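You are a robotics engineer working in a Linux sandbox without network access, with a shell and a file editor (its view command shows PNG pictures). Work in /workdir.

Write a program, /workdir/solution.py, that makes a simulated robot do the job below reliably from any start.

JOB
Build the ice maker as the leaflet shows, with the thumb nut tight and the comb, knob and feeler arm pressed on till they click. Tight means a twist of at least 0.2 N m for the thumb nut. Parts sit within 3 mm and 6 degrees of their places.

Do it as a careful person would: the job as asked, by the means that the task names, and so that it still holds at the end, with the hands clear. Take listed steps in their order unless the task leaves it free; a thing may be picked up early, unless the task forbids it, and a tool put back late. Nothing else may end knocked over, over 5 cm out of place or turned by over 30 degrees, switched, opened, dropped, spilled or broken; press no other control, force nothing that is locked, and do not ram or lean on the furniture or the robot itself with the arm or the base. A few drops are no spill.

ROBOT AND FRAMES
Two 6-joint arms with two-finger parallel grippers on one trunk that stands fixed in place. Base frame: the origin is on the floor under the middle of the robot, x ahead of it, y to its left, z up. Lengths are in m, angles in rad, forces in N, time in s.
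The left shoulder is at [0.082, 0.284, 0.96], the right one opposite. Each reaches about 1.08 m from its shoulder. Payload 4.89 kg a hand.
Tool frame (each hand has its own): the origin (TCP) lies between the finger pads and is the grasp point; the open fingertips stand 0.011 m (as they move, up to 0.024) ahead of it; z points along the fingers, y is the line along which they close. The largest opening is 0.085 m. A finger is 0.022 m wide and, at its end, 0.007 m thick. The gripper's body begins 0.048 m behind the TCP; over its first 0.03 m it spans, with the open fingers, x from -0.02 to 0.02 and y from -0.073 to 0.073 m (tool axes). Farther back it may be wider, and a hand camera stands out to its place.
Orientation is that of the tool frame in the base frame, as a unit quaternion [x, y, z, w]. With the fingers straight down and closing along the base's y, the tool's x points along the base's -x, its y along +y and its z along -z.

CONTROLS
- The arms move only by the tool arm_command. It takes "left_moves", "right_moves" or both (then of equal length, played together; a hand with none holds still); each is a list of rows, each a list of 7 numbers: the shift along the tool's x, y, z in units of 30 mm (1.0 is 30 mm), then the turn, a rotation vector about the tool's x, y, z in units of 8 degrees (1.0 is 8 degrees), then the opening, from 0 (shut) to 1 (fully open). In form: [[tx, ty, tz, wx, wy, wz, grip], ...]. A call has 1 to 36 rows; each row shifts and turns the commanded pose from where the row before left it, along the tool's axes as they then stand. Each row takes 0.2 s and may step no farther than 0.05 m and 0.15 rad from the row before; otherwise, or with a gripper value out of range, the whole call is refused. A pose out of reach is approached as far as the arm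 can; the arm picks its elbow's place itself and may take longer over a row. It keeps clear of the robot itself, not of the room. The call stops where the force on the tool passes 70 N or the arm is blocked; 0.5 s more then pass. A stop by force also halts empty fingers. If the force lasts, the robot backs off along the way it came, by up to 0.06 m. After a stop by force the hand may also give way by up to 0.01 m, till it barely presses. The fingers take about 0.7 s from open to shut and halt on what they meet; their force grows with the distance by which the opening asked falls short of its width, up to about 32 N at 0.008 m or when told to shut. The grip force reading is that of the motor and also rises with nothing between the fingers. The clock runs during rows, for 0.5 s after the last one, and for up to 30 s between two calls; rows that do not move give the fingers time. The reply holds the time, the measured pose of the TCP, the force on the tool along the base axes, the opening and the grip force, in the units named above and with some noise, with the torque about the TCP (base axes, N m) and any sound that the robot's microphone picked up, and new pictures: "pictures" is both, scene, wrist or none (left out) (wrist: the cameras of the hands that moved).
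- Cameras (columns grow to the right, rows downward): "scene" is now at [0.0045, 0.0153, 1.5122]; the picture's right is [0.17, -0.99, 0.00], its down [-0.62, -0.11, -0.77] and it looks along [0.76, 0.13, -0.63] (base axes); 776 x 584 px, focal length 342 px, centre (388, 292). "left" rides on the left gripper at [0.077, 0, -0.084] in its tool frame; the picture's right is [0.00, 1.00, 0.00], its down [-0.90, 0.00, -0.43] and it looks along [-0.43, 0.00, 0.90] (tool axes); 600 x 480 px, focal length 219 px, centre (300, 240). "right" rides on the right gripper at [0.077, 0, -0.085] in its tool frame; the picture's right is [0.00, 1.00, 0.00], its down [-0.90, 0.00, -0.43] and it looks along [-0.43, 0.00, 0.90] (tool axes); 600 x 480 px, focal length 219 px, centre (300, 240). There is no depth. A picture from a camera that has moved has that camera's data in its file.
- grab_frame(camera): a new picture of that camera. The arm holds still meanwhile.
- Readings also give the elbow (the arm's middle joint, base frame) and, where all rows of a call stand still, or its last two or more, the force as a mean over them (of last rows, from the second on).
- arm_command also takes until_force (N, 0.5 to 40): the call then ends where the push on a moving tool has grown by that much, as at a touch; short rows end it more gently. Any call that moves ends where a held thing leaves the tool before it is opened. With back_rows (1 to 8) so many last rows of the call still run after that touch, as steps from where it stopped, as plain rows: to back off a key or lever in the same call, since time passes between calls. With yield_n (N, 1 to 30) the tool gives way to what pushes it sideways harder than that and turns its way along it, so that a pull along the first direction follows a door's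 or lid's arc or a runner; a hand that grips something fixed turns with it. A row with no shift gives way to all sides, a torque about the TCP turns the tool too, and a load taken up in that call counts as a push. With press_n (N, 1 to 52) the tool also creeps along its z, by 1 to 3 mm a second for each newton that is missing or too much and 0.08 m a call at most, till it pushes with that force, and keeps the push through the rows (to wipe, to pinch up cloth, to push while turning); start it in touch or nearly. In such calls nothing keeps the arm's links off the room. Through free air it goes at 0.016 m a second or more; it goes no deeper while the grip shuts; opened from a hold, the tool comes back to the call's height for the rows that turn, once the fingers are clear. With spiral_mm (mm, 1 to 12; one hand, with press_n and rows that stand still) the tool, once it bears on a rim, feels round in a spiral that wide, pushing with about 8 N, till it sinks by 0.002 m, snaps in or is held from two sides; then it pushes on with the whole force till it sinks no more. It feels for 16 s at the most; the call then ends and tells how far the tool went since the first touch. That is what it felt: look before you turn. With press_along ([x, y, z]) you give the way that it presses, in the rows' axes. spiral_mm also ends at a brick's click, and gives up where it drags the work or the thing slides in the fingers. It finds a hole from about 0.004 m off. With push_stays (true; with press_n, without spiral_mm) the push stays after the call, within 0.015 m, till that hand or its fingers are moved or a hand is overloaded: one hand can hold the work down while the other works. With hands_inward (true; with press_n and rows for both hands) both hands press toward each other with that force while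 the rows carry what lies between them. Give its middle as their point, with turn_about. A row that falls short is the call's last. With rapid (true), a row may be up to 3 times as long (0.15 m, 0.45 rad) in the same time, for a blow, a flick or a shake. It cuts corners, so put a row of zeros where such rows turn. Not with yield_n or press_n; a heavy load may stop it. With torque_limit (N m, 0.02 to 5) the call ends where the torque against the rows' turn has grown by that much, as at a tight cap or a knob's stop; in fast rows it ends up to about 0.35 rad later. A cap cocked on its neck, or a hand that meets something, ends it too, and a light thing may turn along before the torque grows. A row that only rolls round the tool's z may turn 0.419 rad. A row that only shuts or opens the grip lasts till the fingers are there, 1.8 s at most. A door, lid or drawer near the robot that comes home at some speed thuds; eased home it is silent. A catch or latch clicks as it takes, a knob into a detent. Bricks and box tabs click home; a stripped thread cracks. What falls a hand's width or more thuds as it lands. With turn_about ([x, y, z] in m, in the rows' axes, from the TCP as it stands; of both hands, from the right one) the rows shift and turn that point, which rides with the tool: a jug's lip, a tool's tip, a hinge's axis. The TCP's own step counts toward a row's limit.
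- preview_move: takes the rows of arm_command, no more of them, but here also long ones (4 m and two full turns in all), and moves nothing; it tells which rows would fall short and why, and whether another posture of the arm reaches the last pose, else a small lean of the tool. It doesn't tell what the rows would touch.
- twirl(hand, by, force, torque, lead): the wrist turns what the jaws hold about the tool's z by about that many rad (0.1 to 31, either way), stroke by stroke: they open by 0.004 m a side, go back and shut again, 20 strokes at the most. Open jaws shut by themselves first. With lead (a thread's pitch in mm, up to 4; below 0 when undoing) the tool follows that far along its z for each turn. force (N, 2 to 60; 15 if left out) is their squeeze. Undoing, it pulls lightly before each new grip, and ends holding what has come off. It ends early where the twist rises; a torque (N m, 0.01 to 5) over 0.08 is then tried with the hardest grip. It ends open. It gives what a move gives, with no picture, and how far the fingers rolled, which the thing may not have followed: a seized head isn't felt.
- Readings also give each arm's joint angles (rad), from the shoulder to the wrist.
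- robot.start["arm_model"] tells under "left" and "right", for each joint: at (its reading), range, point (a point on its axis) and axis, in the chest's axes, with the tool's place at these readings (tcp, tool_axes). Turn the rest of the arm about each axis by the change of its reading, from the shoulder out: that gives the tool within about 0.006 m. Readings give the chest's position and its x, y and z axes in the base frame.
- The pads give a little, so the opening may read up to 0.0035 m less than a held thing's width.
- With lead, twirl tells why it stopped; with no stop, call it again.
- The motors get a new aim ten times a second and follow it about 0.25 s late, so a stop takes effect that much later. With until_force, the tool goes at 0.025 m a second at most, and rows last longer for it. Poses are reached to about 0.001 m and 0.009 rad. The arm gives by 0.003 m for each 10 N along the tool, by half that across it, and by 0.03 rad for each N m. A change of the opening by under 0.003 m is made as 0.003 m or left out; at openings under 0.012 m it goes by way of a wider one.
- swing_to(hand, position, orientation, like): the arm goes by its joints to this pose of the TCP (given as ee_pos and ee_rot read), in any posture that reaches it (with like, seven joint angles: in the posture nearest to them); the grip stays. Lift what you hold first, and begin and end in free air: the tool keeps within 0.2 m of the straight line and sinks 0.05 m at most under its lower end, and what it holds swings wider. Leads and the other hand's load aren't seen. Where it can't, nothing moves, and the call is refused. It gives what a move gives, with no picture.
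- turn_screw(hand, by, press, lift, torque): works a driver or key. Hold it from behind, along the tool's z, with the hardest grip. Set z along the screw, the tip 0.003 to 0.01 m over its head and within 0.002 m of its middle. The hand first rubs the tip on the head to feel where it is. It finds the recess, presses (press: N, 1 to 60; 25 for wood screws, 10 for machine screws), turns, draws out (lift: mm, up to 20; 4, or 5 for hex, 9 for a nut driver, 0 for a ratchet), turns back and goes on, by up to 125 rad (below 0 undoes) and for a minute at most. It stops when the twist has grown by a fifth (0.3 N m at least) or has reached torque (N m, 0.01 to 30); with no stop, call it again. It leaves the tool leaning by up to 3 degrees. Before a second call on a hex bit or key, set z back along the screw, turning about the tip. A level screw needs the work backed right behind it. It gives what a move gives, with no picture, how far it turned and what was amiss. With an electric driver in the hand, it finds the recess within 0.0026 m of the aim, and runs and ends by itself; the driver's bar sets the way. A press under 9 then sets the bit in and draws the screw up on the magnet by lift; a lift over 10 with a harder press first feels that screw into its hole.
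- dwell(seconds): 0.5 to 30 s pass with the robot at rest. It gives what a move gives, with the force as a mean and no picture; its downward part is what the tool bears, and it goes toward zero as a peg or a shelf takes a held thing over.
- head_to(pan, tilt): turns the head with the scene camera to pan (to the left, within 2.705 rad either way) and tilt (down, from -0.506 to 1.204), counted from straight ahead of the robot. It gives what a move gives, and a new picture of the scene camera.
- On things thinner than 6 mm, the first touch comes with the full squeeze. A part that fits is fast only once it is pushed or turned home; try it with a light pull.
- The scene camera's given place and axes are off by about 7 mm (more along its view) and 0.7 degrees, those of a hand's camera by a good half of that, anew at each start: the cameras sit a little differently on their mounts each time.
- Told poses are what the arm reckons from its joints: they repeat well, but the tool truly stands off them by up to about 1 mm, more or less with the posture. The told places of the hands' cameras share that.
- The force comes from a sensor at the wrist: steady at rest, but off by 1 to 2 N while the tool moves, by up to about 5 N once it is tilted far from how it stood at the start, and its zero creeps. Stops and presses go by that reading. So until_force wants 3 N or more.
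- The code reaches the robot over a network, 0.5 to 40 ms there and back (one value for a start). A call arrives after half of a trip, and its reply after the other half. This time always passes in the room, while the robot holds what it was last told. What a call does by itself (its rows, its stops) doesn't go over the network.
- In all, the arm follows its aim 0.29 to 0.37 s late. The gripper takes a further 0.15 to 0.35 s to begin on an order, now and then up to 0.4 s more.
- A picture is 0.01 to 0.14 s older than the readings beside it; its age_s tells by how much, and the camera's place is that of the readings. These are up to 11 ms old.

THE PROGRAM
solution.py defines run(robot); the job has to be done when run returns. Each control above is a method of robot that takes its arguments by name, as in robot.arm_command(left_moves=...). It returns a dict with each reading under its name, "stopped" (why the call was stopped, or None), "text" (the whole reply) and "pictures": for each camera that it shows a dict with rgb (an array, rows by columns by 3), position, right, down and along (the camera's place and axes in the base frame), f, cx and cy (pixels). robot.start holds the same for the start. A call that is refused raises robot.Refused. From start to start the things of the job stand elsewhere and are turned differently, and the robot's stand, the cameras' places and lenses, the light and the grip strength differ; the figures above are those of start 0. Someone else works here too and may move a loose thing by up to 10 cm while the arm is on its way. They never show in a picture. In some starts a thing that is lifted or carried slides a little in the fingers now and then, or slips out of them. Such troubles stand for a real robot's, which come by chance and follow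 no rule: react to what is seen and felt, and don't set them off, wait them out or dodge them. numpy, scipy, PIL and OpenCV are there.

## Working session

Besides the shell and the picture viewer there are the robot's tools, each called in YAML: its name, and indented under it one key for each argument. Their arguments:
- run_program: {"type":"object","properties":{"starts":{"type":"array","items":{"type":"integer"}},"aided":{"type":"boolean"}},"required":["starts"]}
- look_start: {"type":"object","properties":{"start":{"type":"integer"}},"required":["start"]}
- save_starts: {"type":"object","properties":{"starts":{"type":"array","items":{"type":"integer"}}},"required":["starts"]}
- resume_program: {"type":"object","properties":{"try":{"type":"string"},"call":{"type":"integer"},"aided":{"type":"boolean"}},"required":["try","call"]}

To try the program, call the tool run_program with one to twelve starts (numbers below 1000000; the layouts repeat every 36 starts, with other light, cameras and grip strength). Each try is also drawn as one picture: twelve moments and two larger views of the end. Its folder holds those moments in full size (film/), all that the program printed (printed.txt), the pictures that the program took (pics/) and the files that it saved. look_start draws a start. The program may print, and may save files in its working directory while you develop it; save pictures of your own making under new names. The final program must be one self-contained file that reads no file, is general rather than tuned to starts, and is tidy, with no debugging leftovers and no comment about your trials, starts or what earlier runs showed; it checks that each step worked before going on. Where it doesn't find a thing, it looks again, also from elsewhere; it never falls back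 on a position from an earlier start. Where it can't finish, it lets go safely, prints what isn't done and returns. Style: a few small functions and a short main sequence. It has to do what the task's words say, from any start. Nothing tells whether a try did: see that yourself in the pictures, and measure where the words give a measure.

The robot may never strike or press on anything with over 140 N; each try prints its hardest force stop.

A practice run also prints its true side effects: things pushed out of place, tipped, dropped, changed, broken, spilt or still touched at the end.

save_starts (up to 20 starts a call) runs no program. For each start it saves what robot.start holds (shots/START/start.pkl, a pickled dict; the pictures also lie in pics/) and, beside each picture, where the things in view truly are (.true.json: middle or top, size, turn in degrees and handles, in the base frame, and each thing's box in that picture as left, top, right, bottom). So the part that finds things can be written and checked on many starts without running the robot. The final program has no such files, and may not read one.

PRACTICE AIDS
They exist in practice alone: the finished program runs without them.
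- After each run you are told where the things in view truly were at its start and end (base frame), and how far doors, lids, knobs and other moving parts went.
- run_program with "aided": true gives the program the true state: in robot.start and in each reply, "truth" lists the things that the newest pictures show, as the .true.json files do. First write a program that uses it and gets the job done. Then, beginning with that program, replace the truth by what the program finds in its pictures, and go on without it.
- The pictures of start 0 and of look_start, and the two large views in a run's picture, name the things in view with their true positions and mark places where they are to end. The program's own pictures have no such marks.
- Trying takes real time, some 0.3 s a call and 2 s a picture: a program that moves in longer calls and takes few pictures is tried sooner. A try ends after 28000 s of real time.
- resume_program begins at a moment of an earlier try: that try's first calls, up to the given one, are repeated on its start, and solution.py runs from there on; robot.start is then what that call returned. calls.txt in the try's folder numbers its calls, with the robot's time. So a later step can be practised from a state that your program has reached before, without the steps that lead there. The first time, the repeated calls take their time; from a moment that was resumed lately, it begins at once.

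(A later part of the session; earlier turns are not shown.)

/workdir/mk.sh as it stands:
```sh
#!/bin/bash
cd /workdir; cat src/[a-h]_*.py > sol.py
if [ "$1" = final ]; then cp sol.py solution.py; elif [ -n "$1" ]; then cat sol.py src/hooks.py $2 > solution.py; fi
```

```bash
cd /workdir && cat src/g_bench.py src/h_main.py src/hooks.py; cat lg; cat dev.py
```

```text
# ---------------------------------------------------------------- the work

OUTLOOKS = (((820, 400, 0), (760, 270, 0), (830, 130, 0)),      # x, y and yaw of the left hand
            ((720, 500, 30), (830, 300, -40), (700, 90, 0)))
SNUG = (1, 0.2, 0.6, 0.3, 0.6, 0.3)     # how far a part may be off its grip, in the tool's axes
SLIDES = grid_of_moves(x=np.arange(-8, 8.1, 0.8), z=range(-4, 10), tip=range(-16, 17))
PIVOTS = grid_of_moves(yaw=np.arange(-25, 25, 0.5))


class Bench(Layout):
    def park(self, arm):
        if arm.tool[1, 3] * arm.sign < 460:
            arm.go(*arm.way_up(), flat(520, 480 * arm.sign, 1080) @ DOWN)

    def travel(self, arm, goal):
        """Brings the hand over the goal; it turns well short of what stands behind the kit."""
        for other in self.arms:
            if other is not arm:
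                self.park(other)
        way = [*arm.way_up(), arm.lifted(goal)]
        if abs(arm.angles(arm.tool)[2] - arm.angles(goal)[2]) > 20:
            way[2:2] = [pose((min(0, self.back - 110 - T[0, 3]), 0, 0)) @ T for T in way[1:]]
        arm.go(*way)

    def survey(self):
        """Looks over the counter, from further places as long as something is missing."""
        views, missing = [], sorted((MOLD, *STEPS), key=lambda part: -len(part.shape.points))
        for outlooks in OUTLOOKS:
            for arm, (x, y, yaw) in product(self.arms, outlooks):
                self.travel(arm, arm.stretched(flat(x, y * arm.sign, 1075, yaw * arm.sign) @ DOWN))
                views.append(arm.look())
            chart = Chart(views, (520, -660), (1060, 700))
            for part in missing:
                if (T := detect(part, chart, self.around)) is not None:
                    self.where[part] = T
            missing = [part for part in missing if part not in self.where]
            if not missing:
                break
        if MOLD in missing:
            raise Mishap("the mold is not to be seen")
        self.mark_area()

    def look_round(self, x, y):
        """Pictures of a place on the counter from three sides."""
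        arm, views = min(self.arms, key=lambda arm: -y * arm.sign), []
        arm.opening = 85
        for dx, dy, yaw in ((40, 0, 0), (-10, 40, 50), (-10, -40, -50)):
            self.travel(arm, arm.stretched(flat(min(x + dx, self.back - 60), y + dy, 1035, yaw) @ DOWN))
            views.append(arm.look())
        return views

    def hunt(self, part, near):
        """Looks for a thing, first near the given pose and then all over the counter."""
        self.built.pop(part, None)
        seat = min(twins(part, pose(part.place)), key=lambda seat: abs(yaw_of(inv(self.where[MOLD] @ seat) @ near)))
        start = carry(near, part.shape.middle)[:2]
        places = product(np.linspace(self.area.min_bound[0] + 90, self.area.max_bound[0] - 90, 2),
                         np.linspace(self.area.min_bound[1] + 90, self.area.max_bound[1] - 90, 5))
        for place in (start, *sorted(map(np.array, places), key=lambda place: norm(place - start))):
            views = self.look_round(*place)
            if part is MOLD:
                T = detect(part, Chart(views, place - 190, place + 190), self.around)
            else:
                T = detect(part, Chart(views, place - 140, place + 140, self.around(part)), self.around, True)
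                rival = 0 if T is None else likeness(part.shape, T, views, self.around(part)) - 0.07
                if self.in_seat(part, seat, views, part.proud) > max(part.plain, rival):
                    self.where.pop(part, None)
                    self.built[part] = seat
                    return
            if T is not None:
                self.where[part] = settled(part, T)
                return
        raise Mishap(f"the {part.name} is not to be seen")

    def sight(self, part, view):
        """Brings the pose of a thing on the counter up to date; tells whether it has been moved."""
        def like(T):
            return likeness(part.shape, T, [view], self.around(part, T))

        before = self.where[part]
        T = refine(part.shape, settled(part, before), [view], self.around(part))
        if like(T) < (0.6 if part is MOLD else 0.73) and lies_flat(part, before):
            middle = carry(before, part.shape.middle)[:2]
            other = detect(part, Chart([view], middle - 210, middle + 210), self.around)
            if other is not None and like(other) > like(T) + 0.05:
                T = other
        if like(T) < part.plain - 0.05:
            raise Astray(part, before, "is not where it was")
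        self.where[part] = T if part.period == 360 else T @ flat(yaw=yaw_of(inv(T) @ before))
        return gap_between(part, before, T) > 8

    def expect(self, part, view):
        if self.sight(part, view):
            raise Moved(f"the {part.name} has been moved")

    def pick(self, part, hold):
        arm = hold.arm
        arm.opening = 85
        self.travel(arm, self.where[part] @ hold.tool)
        self.expect(part, arm.look())
        clear = min(35, tip_length(hold.width) + 6 - carry(inv(hold.tool), part.shape.corners)[:, 2].min())
        arm.opening = hold.opening
        arm.go(backed(self.where[part] @ hold.tool, clear))
        self.expect(part, arm.look())
        T = settled(part, self.where[part])
        arm.settle(backed(T @ hold.tool, clear))
        if arm.move(T @ hold.tool, step=3, until_force=5) and norm((T @ hold.tool - arm.tool)[:3, 3]) > 2:
            raise Astray(part, T, "could not be got at")
        arm.set_opening(0)
        if abs(arm.width - hold.width) > 2:
            raise Astray(part, T, "was not gripped properly")
        off = inv(arm.tool) @ T @ hold.tool
        arm.load, arm.held = part, pose(off[:3, 3] * (1, 0, 1), turn_of(off) * (0, 1, 0)) @ inv(hold.tool)
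        if part is not MOLD:
            del self.where[part]

    def measure(self, arm):
        """Finds how the load sits in the fingers; returns the picture that it took for that."""
        view, part = arm.look(), arm.load
        x, z, tip = SLIDES[:, 0, 3], SLIDES[:, 2, 3], SLIDES[:, 0, 2]
        doubts = 0.035 * abs(x) + np.maximum(0.012 * z, -0.035 * z) + (0.7 if part.period == 360 else 1.7) * abs(tip)
        T = refine(part.shape, view.tool @ arm.held, [view], self.around(part),
                   SLIDES, SNUG, backed(view.tool, -20), doubts)
        turned = aligned(part, T, [view], self.around(part))
        arm.held = inv(view.tool) @ turned
        if abs(yaw_of(inv(T) @ turned)) > 20:
            raise Mishap(f"the {part.name} has turned in the fingers")
        return view

    def set_down(self, arm, spot):
        part = arm.load
        self.travel(arm, spot @ inv(arm.held))
        self.measure(arm)
        arm.lower(spot, 6)
        self.where[part] = landed(spot)
        arm.let_go(part.play)

    def shift(self, part, M):
        hold, spot = self.relay(part, M)
        self.pick(part, hold)
        self.set_down(hold.arm, spot)

    def make_room(self):
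        """Draws the mold into reach, if need be, and clears away what would be in its way."""
        M = self.mold_spot()
        for part in self.in_the_way(M):
            self.shift(part, M)
        if M is not self.where[MOLD]:
            holds = [hold for hold in self.takes(MOLD, holds_of(MOLD, self.arms, LEANS))
                     if self.can_take(hold, MOLD, M)]
            if not holds:
                raise Mishap("the mold is out of reach")
            arm = holds[0].arm
            self.pick(MOLD, holds[0])
            arm.go(raised(M, 0.5) @ inv(arm.held), step=8)
            self.where[MOLD] = arm.tool @ arm.held
            arm.let_go(MOLD.play)
            self.sight(MOLD, arm.look())

    def insert(self, arm):
        """Lowers the load into its place, feeling for it if need be; returns its seat."""
        part = arm.load
        for _ in range(4):
            ways = self.puts(part, [hold_in(arm)], self.where[MOLD], -1.5)
            if not ways:
                raise Mishap(f"the {part.name} cannot be put in as it is held")
            seat = ways[0][1]
            self.travel(arm, self.where[MOLD] @ seat @ inv(arm.held))
            if self.sight(MOLD, self.measure(arm)):
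                continue
            arm.go(raised(self.where[MOLD] @ seat, part.entry + 5) @ inv(arm.held), step=15)
            if self.sight(MOLD, self.measure(arm)):
                continue
            goal, limit = self.where[MOLD] @ seat, part.proud + part.slack
            arm.lower(goal, part.entry + 3)
            if arm.height_over(goal) > limit:
                self.measure(arm)
            if arm.height_over(goal) > limit:
                arm.command(np.zeros((4, 6)), press_n=9, spiral_mm=3)
            if arm.height_over(goal) <= limit:
                return seat
        raise Mishap(f"the {part.name} does not go in")

    def put_in(self, part):
        if part not in self.where:
            raise Astray(part, self.where[MOLD], "has not been seen")
        self.make_room()
        for _ in range(3):
            if not self.direct_way(part):
                self.shift(part, self.where[MOLD])
        way = self.direct_way(part)
        if not way:
            raise Mishap(f"the {part.name} is not to hand")
        arm = way[0].arm
        self.pick(part, way[0])
        for each in self.arms:
            each.clicked = False
        self.built[part] = self.insert(arm)
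        arm.let_go(part.play)
        self.inspect(arm, part, part.proud)

    def in_seat(self, part, seat, views, proud):
        """How well the pictures show the part in its place."""
        goal, others = raised(self.where[MOLD] @ seat, proud), self.around(part)
        T = aligned(part, fit(part.shape, goal, views, (1, 1, 0.5, 0.5, 0.5, 2), others), views, others)
        return likeness(part.shape, T, views, others) * (abs(yaw_of(inv(goal) @ T)) < 5)

    def inspect(self, arm, part, proud=0):
        arm.set_opening(85)
        view = arm.look()
        self.sight(MOLD, view)
        if self.in_seat(part, self.built[part], [view], proud) < part.plain:
            raise Astray(part, self.where[MOLD] @ self.built[part], "is not seen in its place")

    def reach_for(self, part, grips):
        """Brings a hand over a part that is on the mold; returns the arm and the tool's goal."""
        ways = self.puts(part, holds_of(part, self.arms, grips=grips), self.where[MOLD])
        if not ways:
            raise Mishap(f"the {part.name} is out of reach")
        hold, seat = min(ways, key=lambda way: strain(way[0], self.where[MOLD] @ way[1])
                         + norm((self.where[MOLD] @ way[1] - way[0].arm.tool)[:3, 3]))
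        self.travel(hold.arm, self.where[MOLD] @ seat @ hold.tool)
        self.expect(MOLD, hold.arm.look())
        return hold.arm, self.where[MOLD] @ seat @ hold.tool

    def clicked(self):
        return any(arm.clicked for arm in self.arms)

    def press(self, part):
        """Presses a part home with the shut fingertips."""
        arm, hover = self.reach_for(part, [(0, 0, part.shape.corners[:, 2].max() + 6, 0, 0)])
        arm.set_opening(0)
        arm.lower(raised(hover, -6), 8)
        for force in (15, 25, 35, 50):
            if not self.clicked():
                arm.command(np.zeros((8, 6)), press_n=force)
        arm.move(raised(arm.tool, 15))
        arm.go(*arm.way_up(), step=15)
        if not self.clicked():
            raise Mishap(f"the {part.name} has not clicked")
        self.inspect(arm, part)

    def tighten(self, part):
        """Runs the nut down its stud till the twist tells that it is tight."""
        arm, grip = self.reach_for(part, [(0, 0, 4 + part.proud, 0, 24.7)])
        arm.set_opening(34)
        arm.settle(raised(grip, 15))
        arm.settle(grip)
        for _ in range(5):
            if arm.note(arm.robot.twirl(hand=arm.side, by=31, lead=0.8, torque=0.3))["stopped"]:
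                break
        arm.set_opening(0)
        tight = "torque" in str(arm.command([(0, 0, 0, 0, 0, 0.25)] * 15, torque_limit=0.25)["stopped"])
        arm.let_go(12)
        view, M = arm.look(), self.where[MOLD]
        self.where[MOLD] = refine(MOLD.shape, M, [view], self.around(MOLD), PIVOTS, about=M @ pose(part.place))
        self.sight(MOLD, view)
        if not tight:
            raise Mishap(f"the {part.name} does not get tight")

    def free_hands(self):
        """Sets down what the hands hold, and opens them."""
        for arm in self.arms:
            part = arm.load
            if part in STEPS:
                spots = self.free_spots(part, resting(part, np.eye(4)), arm.tool @ arm.held, self.where[MOLD])
                spot = next((S for S in spots if self.can_take(hold_in(arm), part, S)), None)
                if spot is None:
                    raise Mishap(f"there is no room to set the {part.name} down")
                self.set_down(arm, spot)
            elif arm.opening < 85:
                arm.let_go(8)
            arm.set_opening(85)

    def fit_part(self, part):
        """One step of the leaflet."""
        if part not in self.built:
            self.put_in(part)
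        if part in CLICKING:
            self.press(part)
        if part is NUT:
            self.tighten(part)

    def persist(self, part, tries=8):
        """Does a step; after a mishap it frees the hands, finds what is astray and tries again."""
        trouble, astray = None, []
        for _ in range(tries):
            try:
                if trouble:
                    self.free_hands()
                while astray:
                    self.hunt(astray[-1].part, astray[-1].near)
                    astray.pop()
                return self.fit_part(part)
            except Mishap as mishap:
                print(f"Trouble: {mishap}.")
                trouble = mishap
                if isinstance(mishap, Astray):
                    astray.append(mishap)
        raise trouble


def run(robot):
    bench = Bench([Arm(robot, side) for side in ("left", "right")])
    todo = list(STEPS)
    try:
        bench.survey()
        while todo:
            bench.persist(todo[0])
            todo.pop(0)
    except (Mishap, robot.Refused) as trouble:
        print(f"Gave up: {trouble}. Not done: {', '.join(part.name for part in todo)}.")
    with suppress(Mishap, robot.Refused):
        bench.free_hands()
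        for arm in bench.arms:
            bench.park(arm)


# ======================================================================= DEV HOOKS
import pickle, time, sys
np.set_printoptions(suppress=True, linewidth=220, precision=2)
LOGF = open('log.txt', 'w'); NV = [0]; NCALL = [-2]; LAST = [None]
_print = print
def log(*a): _print(*a, file=LOGF, flush=True)
SAID = [None]
def print(*a):
    if a != SAID[0]: _print(*a)
    SAID[0] = a; log(*a)
def show(T): return None if T is None else np.r_[T[:3, 3], turn_of(T)].round(2)
KNOWN = ('stopped', 'text', 'time', 'pictures', 'truth', 'arm_model')
_note = Arm.note
def note(self, r):
    _note(self, r); NCALL[0] += 1; LAST[0] = r
    extra = {k: v for k, v in r.items() if k not in KNOWN and not k.startswith(('left', 'right', 'chest', 'head', 'stopped'))}
    log('    %d' % NCALL[0], self.side[0], r['time'], self.tool[:3, 3].round(1), self.angles(self.tool).round(1), 'w%.1f/%.0f' % (self.width, r[self.side + '_grasp_force']), 'F', self.force, 'T', r[self.side + '_torque'], (r["stopped"] or "")[:110], extra or "")
    return r
Arm.note = note
_vinit = View.__init__
def vinit(self, picture, tcp, mount, width):
    _vinit(self, picture, tcp, mount, width); self.n = NV[0]; NV[0] += 1
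    p = dict(picture); p['rgb'] = cv2.imencode('.png', p['rgb'])[1]; p['truth'] = (LAST[0] or {}).get('truth')
    with open('views%d.pkl' % (self.n // 60), 'ab') as f: pickle.dump((p, np.array(tcp), mount, width), f)
    log('  view', self.n)
View.__init__ = vinit
def spy(owner, name, before=None, after=None):
    fn = getattr(owner, name) if owner else globals()[name]
    def wrapped(*a, **k):
        if before: before(*a, **k)
        r = fn(*a, **k)
        if after: after(r, *a, **k)
        return r
    setattr(owner, name, wrapped) if owner else globals().__setitem__(name, wrapped)
def nm(a): return [x.name if isinstance(x, Part) else x.side if isinstance(x, Arm) else (x.arm.side, x.cost, show(x.tool)) if isinstance(x, Hold) else show(x) if isinstance(x, np.ndarray) else repr(x) for x in a]
for n_ in ('survey', 'put_in', 'pick', 'set_down', 'insert', 'press', 'tighten', 'free_hands', 'hunt', 'shift'):
    spy(Bench, n_, lambda self, *a, n_=n_, **k: log('==' + n_, NCALL[0], *nm(a)))
STATE = {}
def snap(self, *a, **k):
    STATE[NCALL[0]] = dict(where={p.name: T for p, T in self.where.items()}, built={p.name: T for p, T in self.built.items()}, area=None if self.area is None else self.area.points, back=self.back,
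                           arms=[(a.mount, a.opening, a.load and a.load.name, a.held) for a in self.arms])
    pickle.dump(STATE, open('state.pkl', 'wb'))
for n_ in ('put_in', 'press', 'tighten', 'free_hands', 'insert', 'survey'): spy(Bench, n_, snap)
spy(None, 'detect', after=lambda r, part, *a, **k: log(' detect', part.name, show(r)))
B4 = [None, None]
def sight_after(r, self, part, view):
    T = self.where[part]; log(' sight', part.name, round(merit_of(part, T, [view], self.around(part)), 2), 'd', show(inv(B4[0]) @ T), show(T))
    with open('sight.pkl', 'ab') as f: pickle.dump((view.n, part.name, B4[0], T, [(NAME[s], S) for s, S in self.around(part)]), f)
NAME = {p.shape: p.name for p in (MOLD, *STEPS)}
spy(Bench, 'sight', lambda self, part, *a: B4.__setitem__(0, self.where[part]), sight_after)
def measure_after(r, self, arm):
    shape, T = arm.load.shape, r.tool @ arm.held; a = pose((0, 0, 20))
    log(' held', arm.load.name, round(likeness(shape, T, [r], self.around(arm.load)), 2), 'd', show(inv(a) @ arm.held @ inv(B4[1]) @ a), show(T))
    with open('held.pkl', 'ab') as f: pickle.dump((r.n, arm.load.name, B4[1], arm.held, [(NAME[s], S) for s, S in self.around(arm.load)]), f)
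spy(Bench, 'measure', lambda self, arm: B4.__setitem__(1, arm.held), measure_after)
spy(Arm, 'lower', after=lambda r, self, goal, *a: log(' lowered', self.load and self.load.name, round(self.height_over(goal), 2), show(inv(goal) @ self.tool @ self.held)))

spy(Bench, 'in_seat', after=lambda r, self, part, seat, views, proud: log(' in_seat', part.name, round(float(r), 2), len(views)))
spy(Bench, 'hunt', snap)
#!/bin/bash
grep -v "^    [0-9-]" /workdir/runs/$1/log.txt | grep -v "^  view" | cut -c1-${2:-170}
import sol as S, pickle, cv2, numpy as np, glob, time
from sol import *
from sheet import tile,gam
np.set_printoptions(suppress=True,linewidth=200,precision=2)
LAY=pickle.load(open('/workdir/layouts.pkl','rb'))
NAMES={'mold':('ice mold',(-13.3,10.6)),'ejector rake':('ejector rake',(-6.5,0)),'fill cup':('fill cup',(-7,0)),'stripper comb':('stripper comb',(0,-9)),'thermostat':('mold thermostat',(0,0)),'drive module':('drive module',(4.5,0)),'head cover':('head cover',(0,0)),'thumb nut':('thumb nut',(0,0)),'size knob':('size knob',(0,0)),'feeler arm':('feeler arm',(66,0))}
def truth(start):
    L=LAY[start%36]; out={}
    for p in (MOLD,)+STEPS:
        n,o=NAMES[p.name]; t=L['things'].get(n) if p is not MOLD else dict(centre=L['mold'],yaw=-90)
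        if t: out[p]=flat(t['centre'][0]*1e3,t['centre'][1]*1e3,885,t['yaw'])@flat(*o)
    return out
def ov(start):
    P=pickle.load(open(f'/workdir/data/ov/{start}.pkl','rb')); V=[]; M={}
    for i,p in enumerate(P):
        p['rgb']=cv2.imdecode(p['rgb'],1)
        if i%5==0: M[p['side']]=calibrate(p)
        else: V.append(View(p,p['tcp']*1e3,M[p['side']],85))
    return V,M
STARTS=[37, 39, 41, 42, 48, 51, 56, 60, 63, 65, 67, 70]
def overlay(v,items,size=500,half=None,others=(),centre=None):
    E=[v.across(*e) for e in (v.edges_of(s,T,[o for o in list(items)+list(others) if o[0] is not s]) for s,T in items) if len(e[0])]
    if not E: return np.zeros((size,size,3),np.uint8)
    uv=np.vstack([e[0] for e in E]); n=np.vstack([e[1] for e in E]); u0=E[0][0]
    c=(u0.min(0)+u0.max(0))/2 if centre is None else v.pixel(np.array(centre)); h=half or np.ptp(u0,axis=0).max()/2+10; s=size/2/h
    im=gam(cv2.warpAffine(v.rgb.astype(np.uint8)[...,::-1],np.array([[s,0,size/2-s*c[0]],[0,s,size/2-s*c[1]]]),(size,size),flags=cv2.INTER_CUBIC))
    off,g=v.nearest_edge(uv,n,1.5)
    for q,o,gg in zip((uv-c)*s+size/2,off,g): cv2.circle(im,tuple((q*16).round().astype(int).tolist()),14,(0,255,0) if abs(o)<.6 and gg>3 else (0,0,255),-1,cv2.LINE_AA,4)
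    return im[::-1,::-1].copy()
def err(A,B):
    D=inv(A)@B; return np.r_[D[:3,3],turn_of(D)]
def views(run):
    V=[]
    for fn in sorted(glob.glob(f'/workdir/runs/{run}/views*.pkl')):
        f=open(fn,'rb')
        while True:
            try: p,tcp,m,w=pickle.load(f)
            except EOFError: break
            p['rgb']=cv2.imdecode(p['rgb'],1); V.append(View(p,tcp,m,w))
    return V
PN={p.name:p for p in (MOLD,)+STEPS}
def state(run,call):
    S_=pickle.load(open(f'/workdir/runs/{run}/state.pkl','rb')); s=S_[max(k for k in S_ if k<=call)]
    L=Layout([]); L.where={PN[k]:T for k,T in s['where'].items()}; L.built={PN[k]:T for k,T in s['built'].items()}; return L
def helds(run,kind='held'):
    f=open(f'/workdir/runs/{run}/{kind}.pkl','rb'); out=[]
    while True:
        try: n,name,b4,aft,th=pickle.load(f)
        except EOFError: return out
        out.append((n,PN[name],b4,aft,[(PN[k].shape,T) for k,T in th]))
def P6(*v): return pose(v[:3],v[3:])
def thaw(d):
    v=View.__new__(View); v.rgb=cv2.imdecode(d['rgb'],1).astype(np.float32); v.f=d['f']; v.centre=d['centre']; v.tool=d['tool']; v.camera=d['camera']; v.hand=hand_shape(d['width']),v.tool; return v
def freeze(v): return dict(rgb=cv2.imencode('.png',v.rgb.astype(np.uint8))[1],f=v.f,centre=v.centre,tool=v.tool,camera=v.camera,width=[k for k in range(86) if hand_shape(k) is v.hand[0]][0])
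def crop(v,c,half,size=300):
    uv=v.pixel(np.array(c,float)); h=half*v.f/carry(inv(v.camera),c)[2]; s=size/2/h
    return gam(cv2.warpAffine(v.rgb.astype(np.uint8)[...,::-1],np.array([[s,0,size/2-s*uv[0]],[0,s,size/2-s*uv[1]]]),(size,size),flags=cv2.INTER_CUBIC))[::-1,::-1].copy()
def drops(): return sum((pickle.load(open('/workdir/data/drops%s.pkl'%k,'rb')) for k in 'AB'),[])
def nearest_twin(part, T, like):
    yaw = yaw_of(inv(T) @ like)
    return T @ flat(yaw=part.period * round(yaw / part.period) if part.period else yaw)
```

```bash
cd /workdir && ./mk.sh dev empty.py && cat empty.py && wc solution.py && python -c "import solution" && rm -f log.txt; ls runs | tail -5; df -h /workdir | tail -1; du -sh runs
```

```text
 1423  8585 67535 solution.py
025_start4
026_start0
026_start19
026_start27
026_start9
/dev/vda        252G  3.9G   78G   5% /
2.0G	runs
```

run_program:
  starts: [106,107,108,109,110,111]

```text
start 106: the program ran to its end; ended at 714 s after 324 calls; force stops 0; side effects: none; picture: runs/027_start106/film.png
truly, at the start (base frame, m): ejector rake middle [0.73, 0.231, 0.9], turned -90.0 degrees; fill cup middle [0.788, 0.157, 0.908], turned 100.0 degrees; mold thermostat middle [0.78, 0.104, 0.893], turned -59.0 degrees; drive module middle [0.913, -0.312, 0.91], turned 160.0 degrees; head cover middle [0.913, -0.438, 0.905], turned -94.0 degrees; stripper comb middle [0.836, 0.362, 0.893], turned 137.0 degrees; thumb nut middle [0.732, -0.213, 0.893], turned -62.0 degrees; size knob middle [0.733, -0.126, 0.892], turned -39.0 degrees; feeler arm middle [0.78, -0.307, 0.894], turned -162.0 degrees
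truly, at the end (base frame, m): ejector rake middle [0.85, -0.059, 0.934], turned -93.0 degrees; fill cup middle [0.856, 0.042, 0.928], turned -93.0 degrees; mold thermostat middle [0.808, -0.167, 0.919], turned -93.0 degrees; head cover middle [0.844, -0.169, 0.931], turned -93.0 degrees; stripper comb middle [0.824, -0.052, 0.922], turned -93.0 degrees; thumb nut middle [0.882, -0.171, 0.96], turned -66.0 degrees; size knob middle [0.835, -0.171, 0.959], turned -38.0 degrees; feeler arm middle [0.782, -0.079, 0.92], turned -93.0 degrees
truly, parts that move: sandwich press switch turns from -7 (shut) to 7 (open) degrees: -7 at the start, -7 to -7 on the way, -7 at the end; sandwich press plate turns from 0 (shut) to 100 (open) degrees: -0 at the start, -0 to -0 on the way, -0 at the end; union drawer slides from 0 (shut) to 110 (open) mm: 0 at the start, 0 to 0 on the way, 0 at the end; overload drawer slides from 0 (shut) to 110 (open) mm: -0 at the start, -0 to -0 on the way, -0 at the end; o-ring drawer slides from 0 (shut) to 110 (open) mm: 0 at the start, 0 to 0 on the way, 0 at the end; door switch drawer slides from 0 (shut) to 110 (open) mm: 0 at the start, 0 to 0 on the way, 0 at the end; hinge cam drawer slides from 0 (shut) to 110 (open) mm: 0 at the start, 0 to 0 on the way, 0 at the end
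Trouble: the fill cup has been moved.

start 107: the program ran to its end; ended at 668 s after 287 calls; force stops 0; side effects: none; picture: runs/027_start107/film.png
truly, at the start (base frame, m): ejector rake middle [0.713, 0.266, 0.9], turned -90.0 degrees; fill cup middle [0.904, 0.315, 0.908], turned 75.0 degrees; mold thermostat middle [0.791, 0.308, 0.893], turned -121.0 degrees; drive module middle [0.842, -0.142, 0.91], turned 5.0 degrees; head cover middle [0.837, -0.279, 0.905], turned -62.0 degrees; stripper comb middle [0.773, 0.467, 0.893], turned -99.0 degrees; thumb nut middle [0.904, -0.126, 0.893], turned 141.0 degrees; size knob middle [0.75, -0.09, 0.892], turned 82.0 degrees; feeler arm middle [0.676, 0.044, 0.894], turned -135.0 degrees
truly, at the end (base frame, m): ejector rake middle [0.784, 0.077, 0.934], turned -89.0 degrees; fill cup middle [0.782, 0.178, 0.928], turned -89.0 degrees; head cover middle [0.787, -0.032, 0.931], turned -89.0 degrees; stripper comb middle [0.758, 0.083, 0.922], turned -89.0 degrees; thumb nut middle [0.825, -0.032, 0.96], turned 126.0 degrees; size knob middle [0.779, -0.036, 0.959], turned 74.0 degrees; feeler arm middle [0.718, 0.052, 0.92], turned -89.0 degrees; bread roll middle [0.92, 0.51, 0.908]
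truly, parts that move: sandwich press switch turns from -7 (shut) to 7 (open) degrees: -7 at the start, -7 to -7 on the way, -7 at the end; relay drawer slides from 0 (shut) to 110 (open) mm: 0 at the start, 0 to 0 on the way, 0 at the end; door switch drawer slides from 0 (shut) to 110 (open) mm: 0 at the start, 0 to 0 on the way, 0 at the end; union drawer slides from 0 (shut) to 110 (open) mm: 0 at the start, 0 to 0 on the way, 0 at the end; overload drawer slides from 0 (shut) to 110 (open) mm: -0 at the start, -0 to -0 on the way, -0 at the end
Trouble: the size knob has been moved.

start 108: the program ran to its end; ended at 1073 s after 349 calls; force stops 0; side effects: none; picture: runs/027_start108/film.png
truly, at the start (base frame, m): ejector rake middle [0.716, 0.377, 0.9], turned 158.0 degrees; fill cup middle [0.637, 0.038, 0.908], turned 102.0 degrees; mold thermostat middle [0.841, 0.333, 0.893], turned 44.0 degrees; drive module middle [0.853, -0.095, 0.91], turned 21.0 degrees; head cover middle [0.781, -0.27, 0.905], turned -66.0 degrees; stripper comb middle [0.718, 0.553, 0.893], turned -129.0 degrees; thumb nut middle [0.659, -0.107, 0.893], turned 66.0 degrees; size knob middle [0.76, -0.059, 0.892], turned -51.0 degrees; feeler arm middle [0.663, 0.17, 0.894], turned -92.0 degrees; ice mold middle [0.774, 0.12, 0.926], turned -90.0 degrees
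truly, at the end (base frame, m): ejector rake middle [0.785, 0.129, 0.934], turned -90.0 degrees; fill cup middle [0.785, 0.229, 0.928], turned -90.0 degrees; head cover middle [0.785, 0.019, 0.931], turned -90.0 degrees; stripper comb middle [0.759, 0.135, 0.922], turned -90.0 degrees; thumb nut middle [0.857, -0.576, 0.893], turned 67.0 degrees; size knob middle [0.76, -0.059, 0.892], turned -51.0 degrees; feeler arm middle [0.663, 0.17, 0.894], turned -92.0 degrees; bread roll middle [0.87, 0.56, 0.908]; bread roll middle [0.95, 0.44, 0.908]; ice mold middle [0.774, 0.12, 0.926], turned -90.0 degrees; leaflet middle [1.027, 0.102, 1.018], turned -95.0 degrees; start relay middle [0.943, -0.552, 1.025], turned -90.0 degrees; door switch middle [0.939, -0.554, 0.966], turned -89.0 degrees
truly, parts that move: relay drawer slides from 0 (shut) to 110 (open) mm: 0 at the start, 0 to 0 on the way, 0 at the end; door switch drawer slides from 0 (shut) to 110 (open) mm: 0 at the start, 0 to 0 on the way, 0 at the end; union drawer slides from 0 (shut) to 110 (open) mm: 0 at the start, 0 to 0 on the way, 0 at the end; overload drawer slides from 0 (shut) to 110 (open) mm: -0 at the start, -0 to -0 on the way, -0 at the end; sandwich press plate turns from 0 (shut) to 100 (open) degrees: -0 at the start, -0 to -0 on the way, -0 at the end; sandwich press switch turns from -7 (shut) to 7 (open) degrees: -7 at the start, -7 to -7 on the way, -7 at the end
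Trouble: the thumb nut has slipped out of the fingers.
Trouble: the thumb nut is not where it was.
Gave up: the thumb nut is not where it was. Not done: thumb nut, size knob, feeler arm.

start 109: the program ran to its end; ended at 729 s after 296 calls; force stops 0; side effects: none; picture: runs/027_start109/film.png
truly, at the start (base frame, m): ejector rake middle [0.716, 0.147, 0.9], turned -51.0 degrees; fill cup middle [0.833, 0.13, 0.908], turned -26.0 degrees; mold thermostat middle [0.803, 0.245, 0.893], turned -174.0 degrees; drive module middle [0.809, -0.301, 0.91], turned -135.0 degrees; head cover middle [0.857, -0.447, 0.905], turned -111.0 degrees; stripper comb middle [0.934, 0.179, 0.893], turned 77.0 degrees; thumb nut middle [0.924, -0.303, 0.893], turned 63.0 degrees; size knob middle [0.746, 0.013, 0.892], turned 99.0 degrees; feeler arm middle [0.754, -0.137, 0.894], turned 109.0 degrees
truly, at the end (base frame, m): ejector rake middle [0.845, -0.064, 0.934], turned -91.0 degrees; fill cup middle [0.846, 0.038, 0.928], turned -91.0 degrees; mold thermostat middle [0.807, -0.172, 0.919], turned -91.0 degrees; head cover middle [0.842, -0.173, 0.931], turned -91.0 degrees; stripper comb middle [0.818, -0.057, 0.922], turned -91.0 degrees; thumb nut middle [0.881, -0.174, 0.96], turned 33.0 degrees; size knob middle [0.835, -0.176, 0.959], turned 105.0 degrees; feeler arm middle [0.777, -0.086, 0.92], turned -91.0 degrees
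truly, parts that move: sandwich press switch turns from -7 (shut) to 7 (open) degrees: -7 at the start, -7 to -7 on the way, -7 at the end; sandwich press plate turns from 0 (shut) to 100 (open) degrees: -0 at the start, -0 to -0 on the way, -0 at the end; relay drawer slides from 0 (shut) to 110 (open) mm: 0 at the start, 0 to 0 on the way, 0 at the end; door switch drawer slides from 0 (shut) to 110 (open) mm: 0 at the start, 0 to 0 on the way, 0 at the end; union drawer slides from 0 (shut) to 110 (open) mm: 0 at the start, 0 to 0 on the way, 0 at the end

start 110: the program ran to its end; ended at 633 s after 257 calls; force stops 0; side effects: none; picture: runs/027_start110/film.png
truly, at the start (base frame, m): ejector rake middle [0.701, 0.383, 0.9], turned 73.0 degrees; fill cup middle [0.837, 0.34, 0.908], turned -156.0 degrees; mold thermostat middle [0.847, 0.267, 0.893], turned 68.0 degrees; drive module middle [0.802, -0.127, 0.91], turned 71.0 degrees; head cover middle [0.833, -0.271, 0.905], turned -93.0 degrees; stripper comb middle [0.744, 0.253, 0.893], turned 8.0 degrees; thumb nut middle [0.885, -0.154, 0.893], turned -64.0 degrees; size knob middle [0.69, -0.039, 0.892], turned 54.0 degrees; feeler arm middle [0.688, 0.137, 0.894], turned 129.0 degrees; ice mold middle [0.824, 0.071, 0.926], turned -90.0 degrees
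truly, at the end (base frame, m): ejector rake middle [0.796, 0.068, 0.934], turned -90.0 degrees; fill cup middle [0.796, 0.17, 0.928], turned -90.0 degrees; mold thermostat middle [0.759, -0.041, 0.919], turned 89.0 degrees; drive module middle [0.799, -0.039, 0.936], turned -91.0 degrees; head cover middle [0.795, -0.041, 0.931], turned -90.0 degrees; stripper comb middle [0.769, 0.075, 0.922], turned -90.0 degrees; thumb nut middle [0.833, -0.041, 0.96], turned -69.0 degrees; size knob middle [0.787, -0.044, 0.959], turned 58.0 degrees; feeler arm middle [0.728, 0.045, 0.92], turned -90.0 degrees; bread roll middle [0.92, 0.51, 0.908]
truly, parts that move: sandwich press switch turns from -7 (shut) to 7 (open) degrees: -7 at the start, -7 to -7 on the way, -7 at the end; relay drawer slides from 0 (shut) to 110 (open) mm: 0 at the start, 0 to 0 on the way, 0 at the end; door switch drawer slides from 0 (shut) to 110 (open) mm: 0 at the start, 0 to 0 on the way, 0 at the end; union drawer slides from 0 (shut) to 110 (open) mm: 0 at the start, 0 to 0 on the way, 0 at the end; overload drawer slides from 0 (shut) to 110 (open) mm: -0 at the start, -0 to -0 on the way, -0 at the end

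start 111: the program ran to its end; ended at 641 s after 285 calls; force stops 0; side effects: none; picture: runs/027_start111/film.png
truly, at the start (base frame, m): ejector rake middle [0.719, 0.363, 0.9], turned -87.0 degrees; fill cup middle [0.72, 0.211, 0.908], turned -45.0 degrees; mold thermostat middle [0.88, 0.27, 0.893], turned 141.0 degrees; drive module middle [0.849, -0.172, 0.91], turned -63.0 degrees; head cover middle [0.875, -0.275, 0.905], turned -61.0 degrees; stripper comb middle [0.791, 0.441, 0.893], turned -99.0 degrees; thumb nut middle [0.874, -0.097, 0.893], turned -71.0 degrees; size knob middle [0.777, -0.157, 0.892], turned -8.0 degrees; feeler arm middle [0.778, -0.023, 0.894], turned 89.0 degrees
truly, at the end (base frame, m): ejector rake middle [0.795, 0.066, 0.934], turned -92.0 degrees; fill cup middle [0.798, 0.168, 0.928], turned -92.0 degrees; mold thermostat middle [0.756, -0.042, 0.919], turned 86.0 degrees; drive module middle [0.796, -0.042, 0.936], turned -92.0 degrees; head cover middle [0.792, -0.043, 0.931], turned -91.0 degrees; stripper comb middle [0.769, 0.074, 0.922], turned -92.0 degrees; thumb nut middle [0.83, -0.044, 0.96], turned -90.0 degrees; size knob middle [0.784, -0.046, 0.959], turned 0.0 degrees; feeler arm middle [0.728, 0.045, 0.92], turned -92.0 degrees
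truly, parts that move: sandwich press switch turns from -7 (shut) to 7 (open) degrees: -7 at the start, -7 to -7 on the way, -7 at the end; relay drawer slides from 0 (shut) to 110 (open) mm: 0 at the start, 0 to 0 on the way, 0 at the end; door switch drawer slides from 0 (shut) to 110 (open) mm: 0 at the start, 0 to 0 on the way, 0 at the end; union drawer slides from 0 (shut) to 110 (open) mm: 0 at the start, 0 to 0 on the way, 0 at the end; overload drawer slides from 0 (shut) to 110 (open) mm: -0 at the start, -0 to -0 on the way, -0 at the end; o-ring drawer slides from 0 (shut) to 110 (open) mm: 0 at the start, 0 to 0 on the way, 0 at the end
```

```bash
cd /workdir && ./lg 027_start108 200 | awk '/put_in.*thumb/{f=1} f' | head -80; ls runs/027_start108
```

```text
==put_in 155 thumb nut
==pick 155 thumb nut ('left', 0, array([ -0.  ,   0.  ,  27.48,  46.59, 173.87,  -0.  ]))
 sight thumb nut 0.82 d [-0.19  0.08  0.65  0.    0.02  0.  ] [ 658.93 -106.67  885.      0.      0.     23.34]
 sight thumb nut 0.76 d [-0.44  0.06 -0.01 -0.   -0.    0.  ] [ 658.5  -106.8   884.99    0.      0.     23.34]
==insert 167 left
Trouble: the thumb nut has slipped out of the fingers.
==free_hands 168
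==hunt 172 thumb nut [693.12 -80.21 985.09  -0.3   -0.63  24.84]
 detect thumb nut [ 742.66 -118.28  899.28  130.92    7.9    17.11]
 in_seat thumb nut -0.05 3
==put_in 179 thumb nut
==shift 179 thumb nut [785.76 134.71 884.81  -0.02  -0.   -90.24]
==pick 179 thumb nut ('right', 370, array([  0.  ,  16.45,  -2.31,  39.04, -39.04,  83.72]))
 sight thumb nut 0.39 d [ 0.69 -2.82 -3.08 -0.5  -2.36  0.01] [ 742.52 -114.04  899.28  130.69    6.59   14.42]
 sight thumb nut 0.34 d [ 0.65 -1.92 -2.09 -0.25 -1.36  0.  ] [ 742.7  -111.13  899.28  130.58    5.85   12.87]
==set_down 189 right [ 738.34 -111.77  897.3    89.68    8.94    8.94]
Trouble: the thumb nut has slipped out of the fingers.
==free_hands 190
==hunt 194 thumb nut [ 740.97 -111.3  1012.69  115.04    6.95   11.8 ]
 detect thumb nut None
 in_seat thumb nut -0.13 3
 detect thumb nut None
 in_seat thumb nut -0.03 3
 detect thumb nut None
 in_seat thumb nut -0.04 3
 detect thumb nut None
 in_seat thumb nut 0.01 3
 detect thumb nut None
 in_seat thumb nut -0.32 3
 detect thumb nut None
 in_seat thumb nut -0.3 3
 detect thumb nut None
 in_seat thumb nut -0.09 3
 detect thumb nut None
 in_seat thumb nut 0.0 3
 detect thumb nut [ 926.87  450.77  898.22   44.99 -118.69  -50.74]
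 in_seat thumb nut 0.0 3
==put_in 249 thumb nut
==shift 249 thumb nut [785.76 134.71 884.81  -0.02  -0.   -90.24]
==pick 249 thumb nut ('left', 325, array([  8.  ,  13.86,   2.26,  31.3 , -54.22,  54.22]))
Trouble: the thumb nut is not where it was.
==free_hands 251
==hunt 253 thumb nut [ 926.87  450.77  898.22   44.99 -118.69  -50.74]
 detect thumb nut None
 in_seat thumb nut 0.0 3
 detect thumb nut [ 919.78  438.72  903.94   68.15 -111.02  -34.98]
 in_seat thumb nut 0.0 3
==put_in 265 thumb nut
==shift 265 thumb nut [785.76 134.71 884.81  -0.02  -0.   -90.24]
==pick 265 thumb nut ('left', 402, array([  5.56,  20.75,   7.5 ,  58.11, -75.73,  58.11]))
Trouble: the thumb nut is not where it was.
==free_hands 267
==hunt 269 thumb nut [ 919.78  438.72  903.94   68.15 -111.02  -34.98]
 detect thumb nut None
 in_seat thumb nut 0.0 3
 detect thumb nut [ 917.65  438.99  906.6    67.35 -111.54  -34.24]
 in_seat thumb nut 0.0 3
==put_in 281 thumb nut
==shift 281 thumb nut [785.76 134.71 884.81  -0.02  -0.   -90.24]
==pick 281 thumb nut ('left', 357, array([  4.78,  17.85,   7.5 ,  58.11, -75.73,  58.11]))
 sight thumb nut 0.39 d [ 4.26 -1.34  1.06  1.22  2.24  0.02] [ 916.32  434.59  906.6    68.25 -110.28  -31.57]
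Trouble: the thumb nut is not where it was.
==free_hands 285
==hunt 289 thumb nut [ 916.32  434.59  906.6    68.25 -110.28  -31.57]
 detect thumb nut None
 in_seat thumb nut 0.0 3
 detect thumb nut [923.65 429.61 901.    95.05 -94.15 -33.63]
 in_seat thumb nut 0.0 3
==put_in 301 thumb nut
==shift 301 thumb nut [785.76 134.71 884.81  -0.02  -0.   -90.24]
==pick 301 thumb nut ('left', 402, array([  5.29,  19.76,   3.83,  51.81, -67.52,  61.75]))
 sight thumb nut 0.43 d [ 0.77 -0.25 -0.1   0.17  0.73  0.  ] [923.95 428.85 901.    95.2  -93.73 -32.84]
Trouble: the thumb nut is not where it was.
==free_hands 305
==hunt 309 thumb nut [923.95 428.85 901.    95.2  -93.73 -32.84]
 detect thumb nut None
 in_seat thumb nut 0.0 3
 detect thumb nut [911.95 457.58 893.98  54.53  36.35  56.58]
 in_seat thumb nut 0.0 3
==put_in 321 thumb nut
calls.txt
film
film.png
held.pkl
log.txt
pics
printed.txt
sight.pkl
solution.py
state.pkl
views0.pkl
views1.pkl
```

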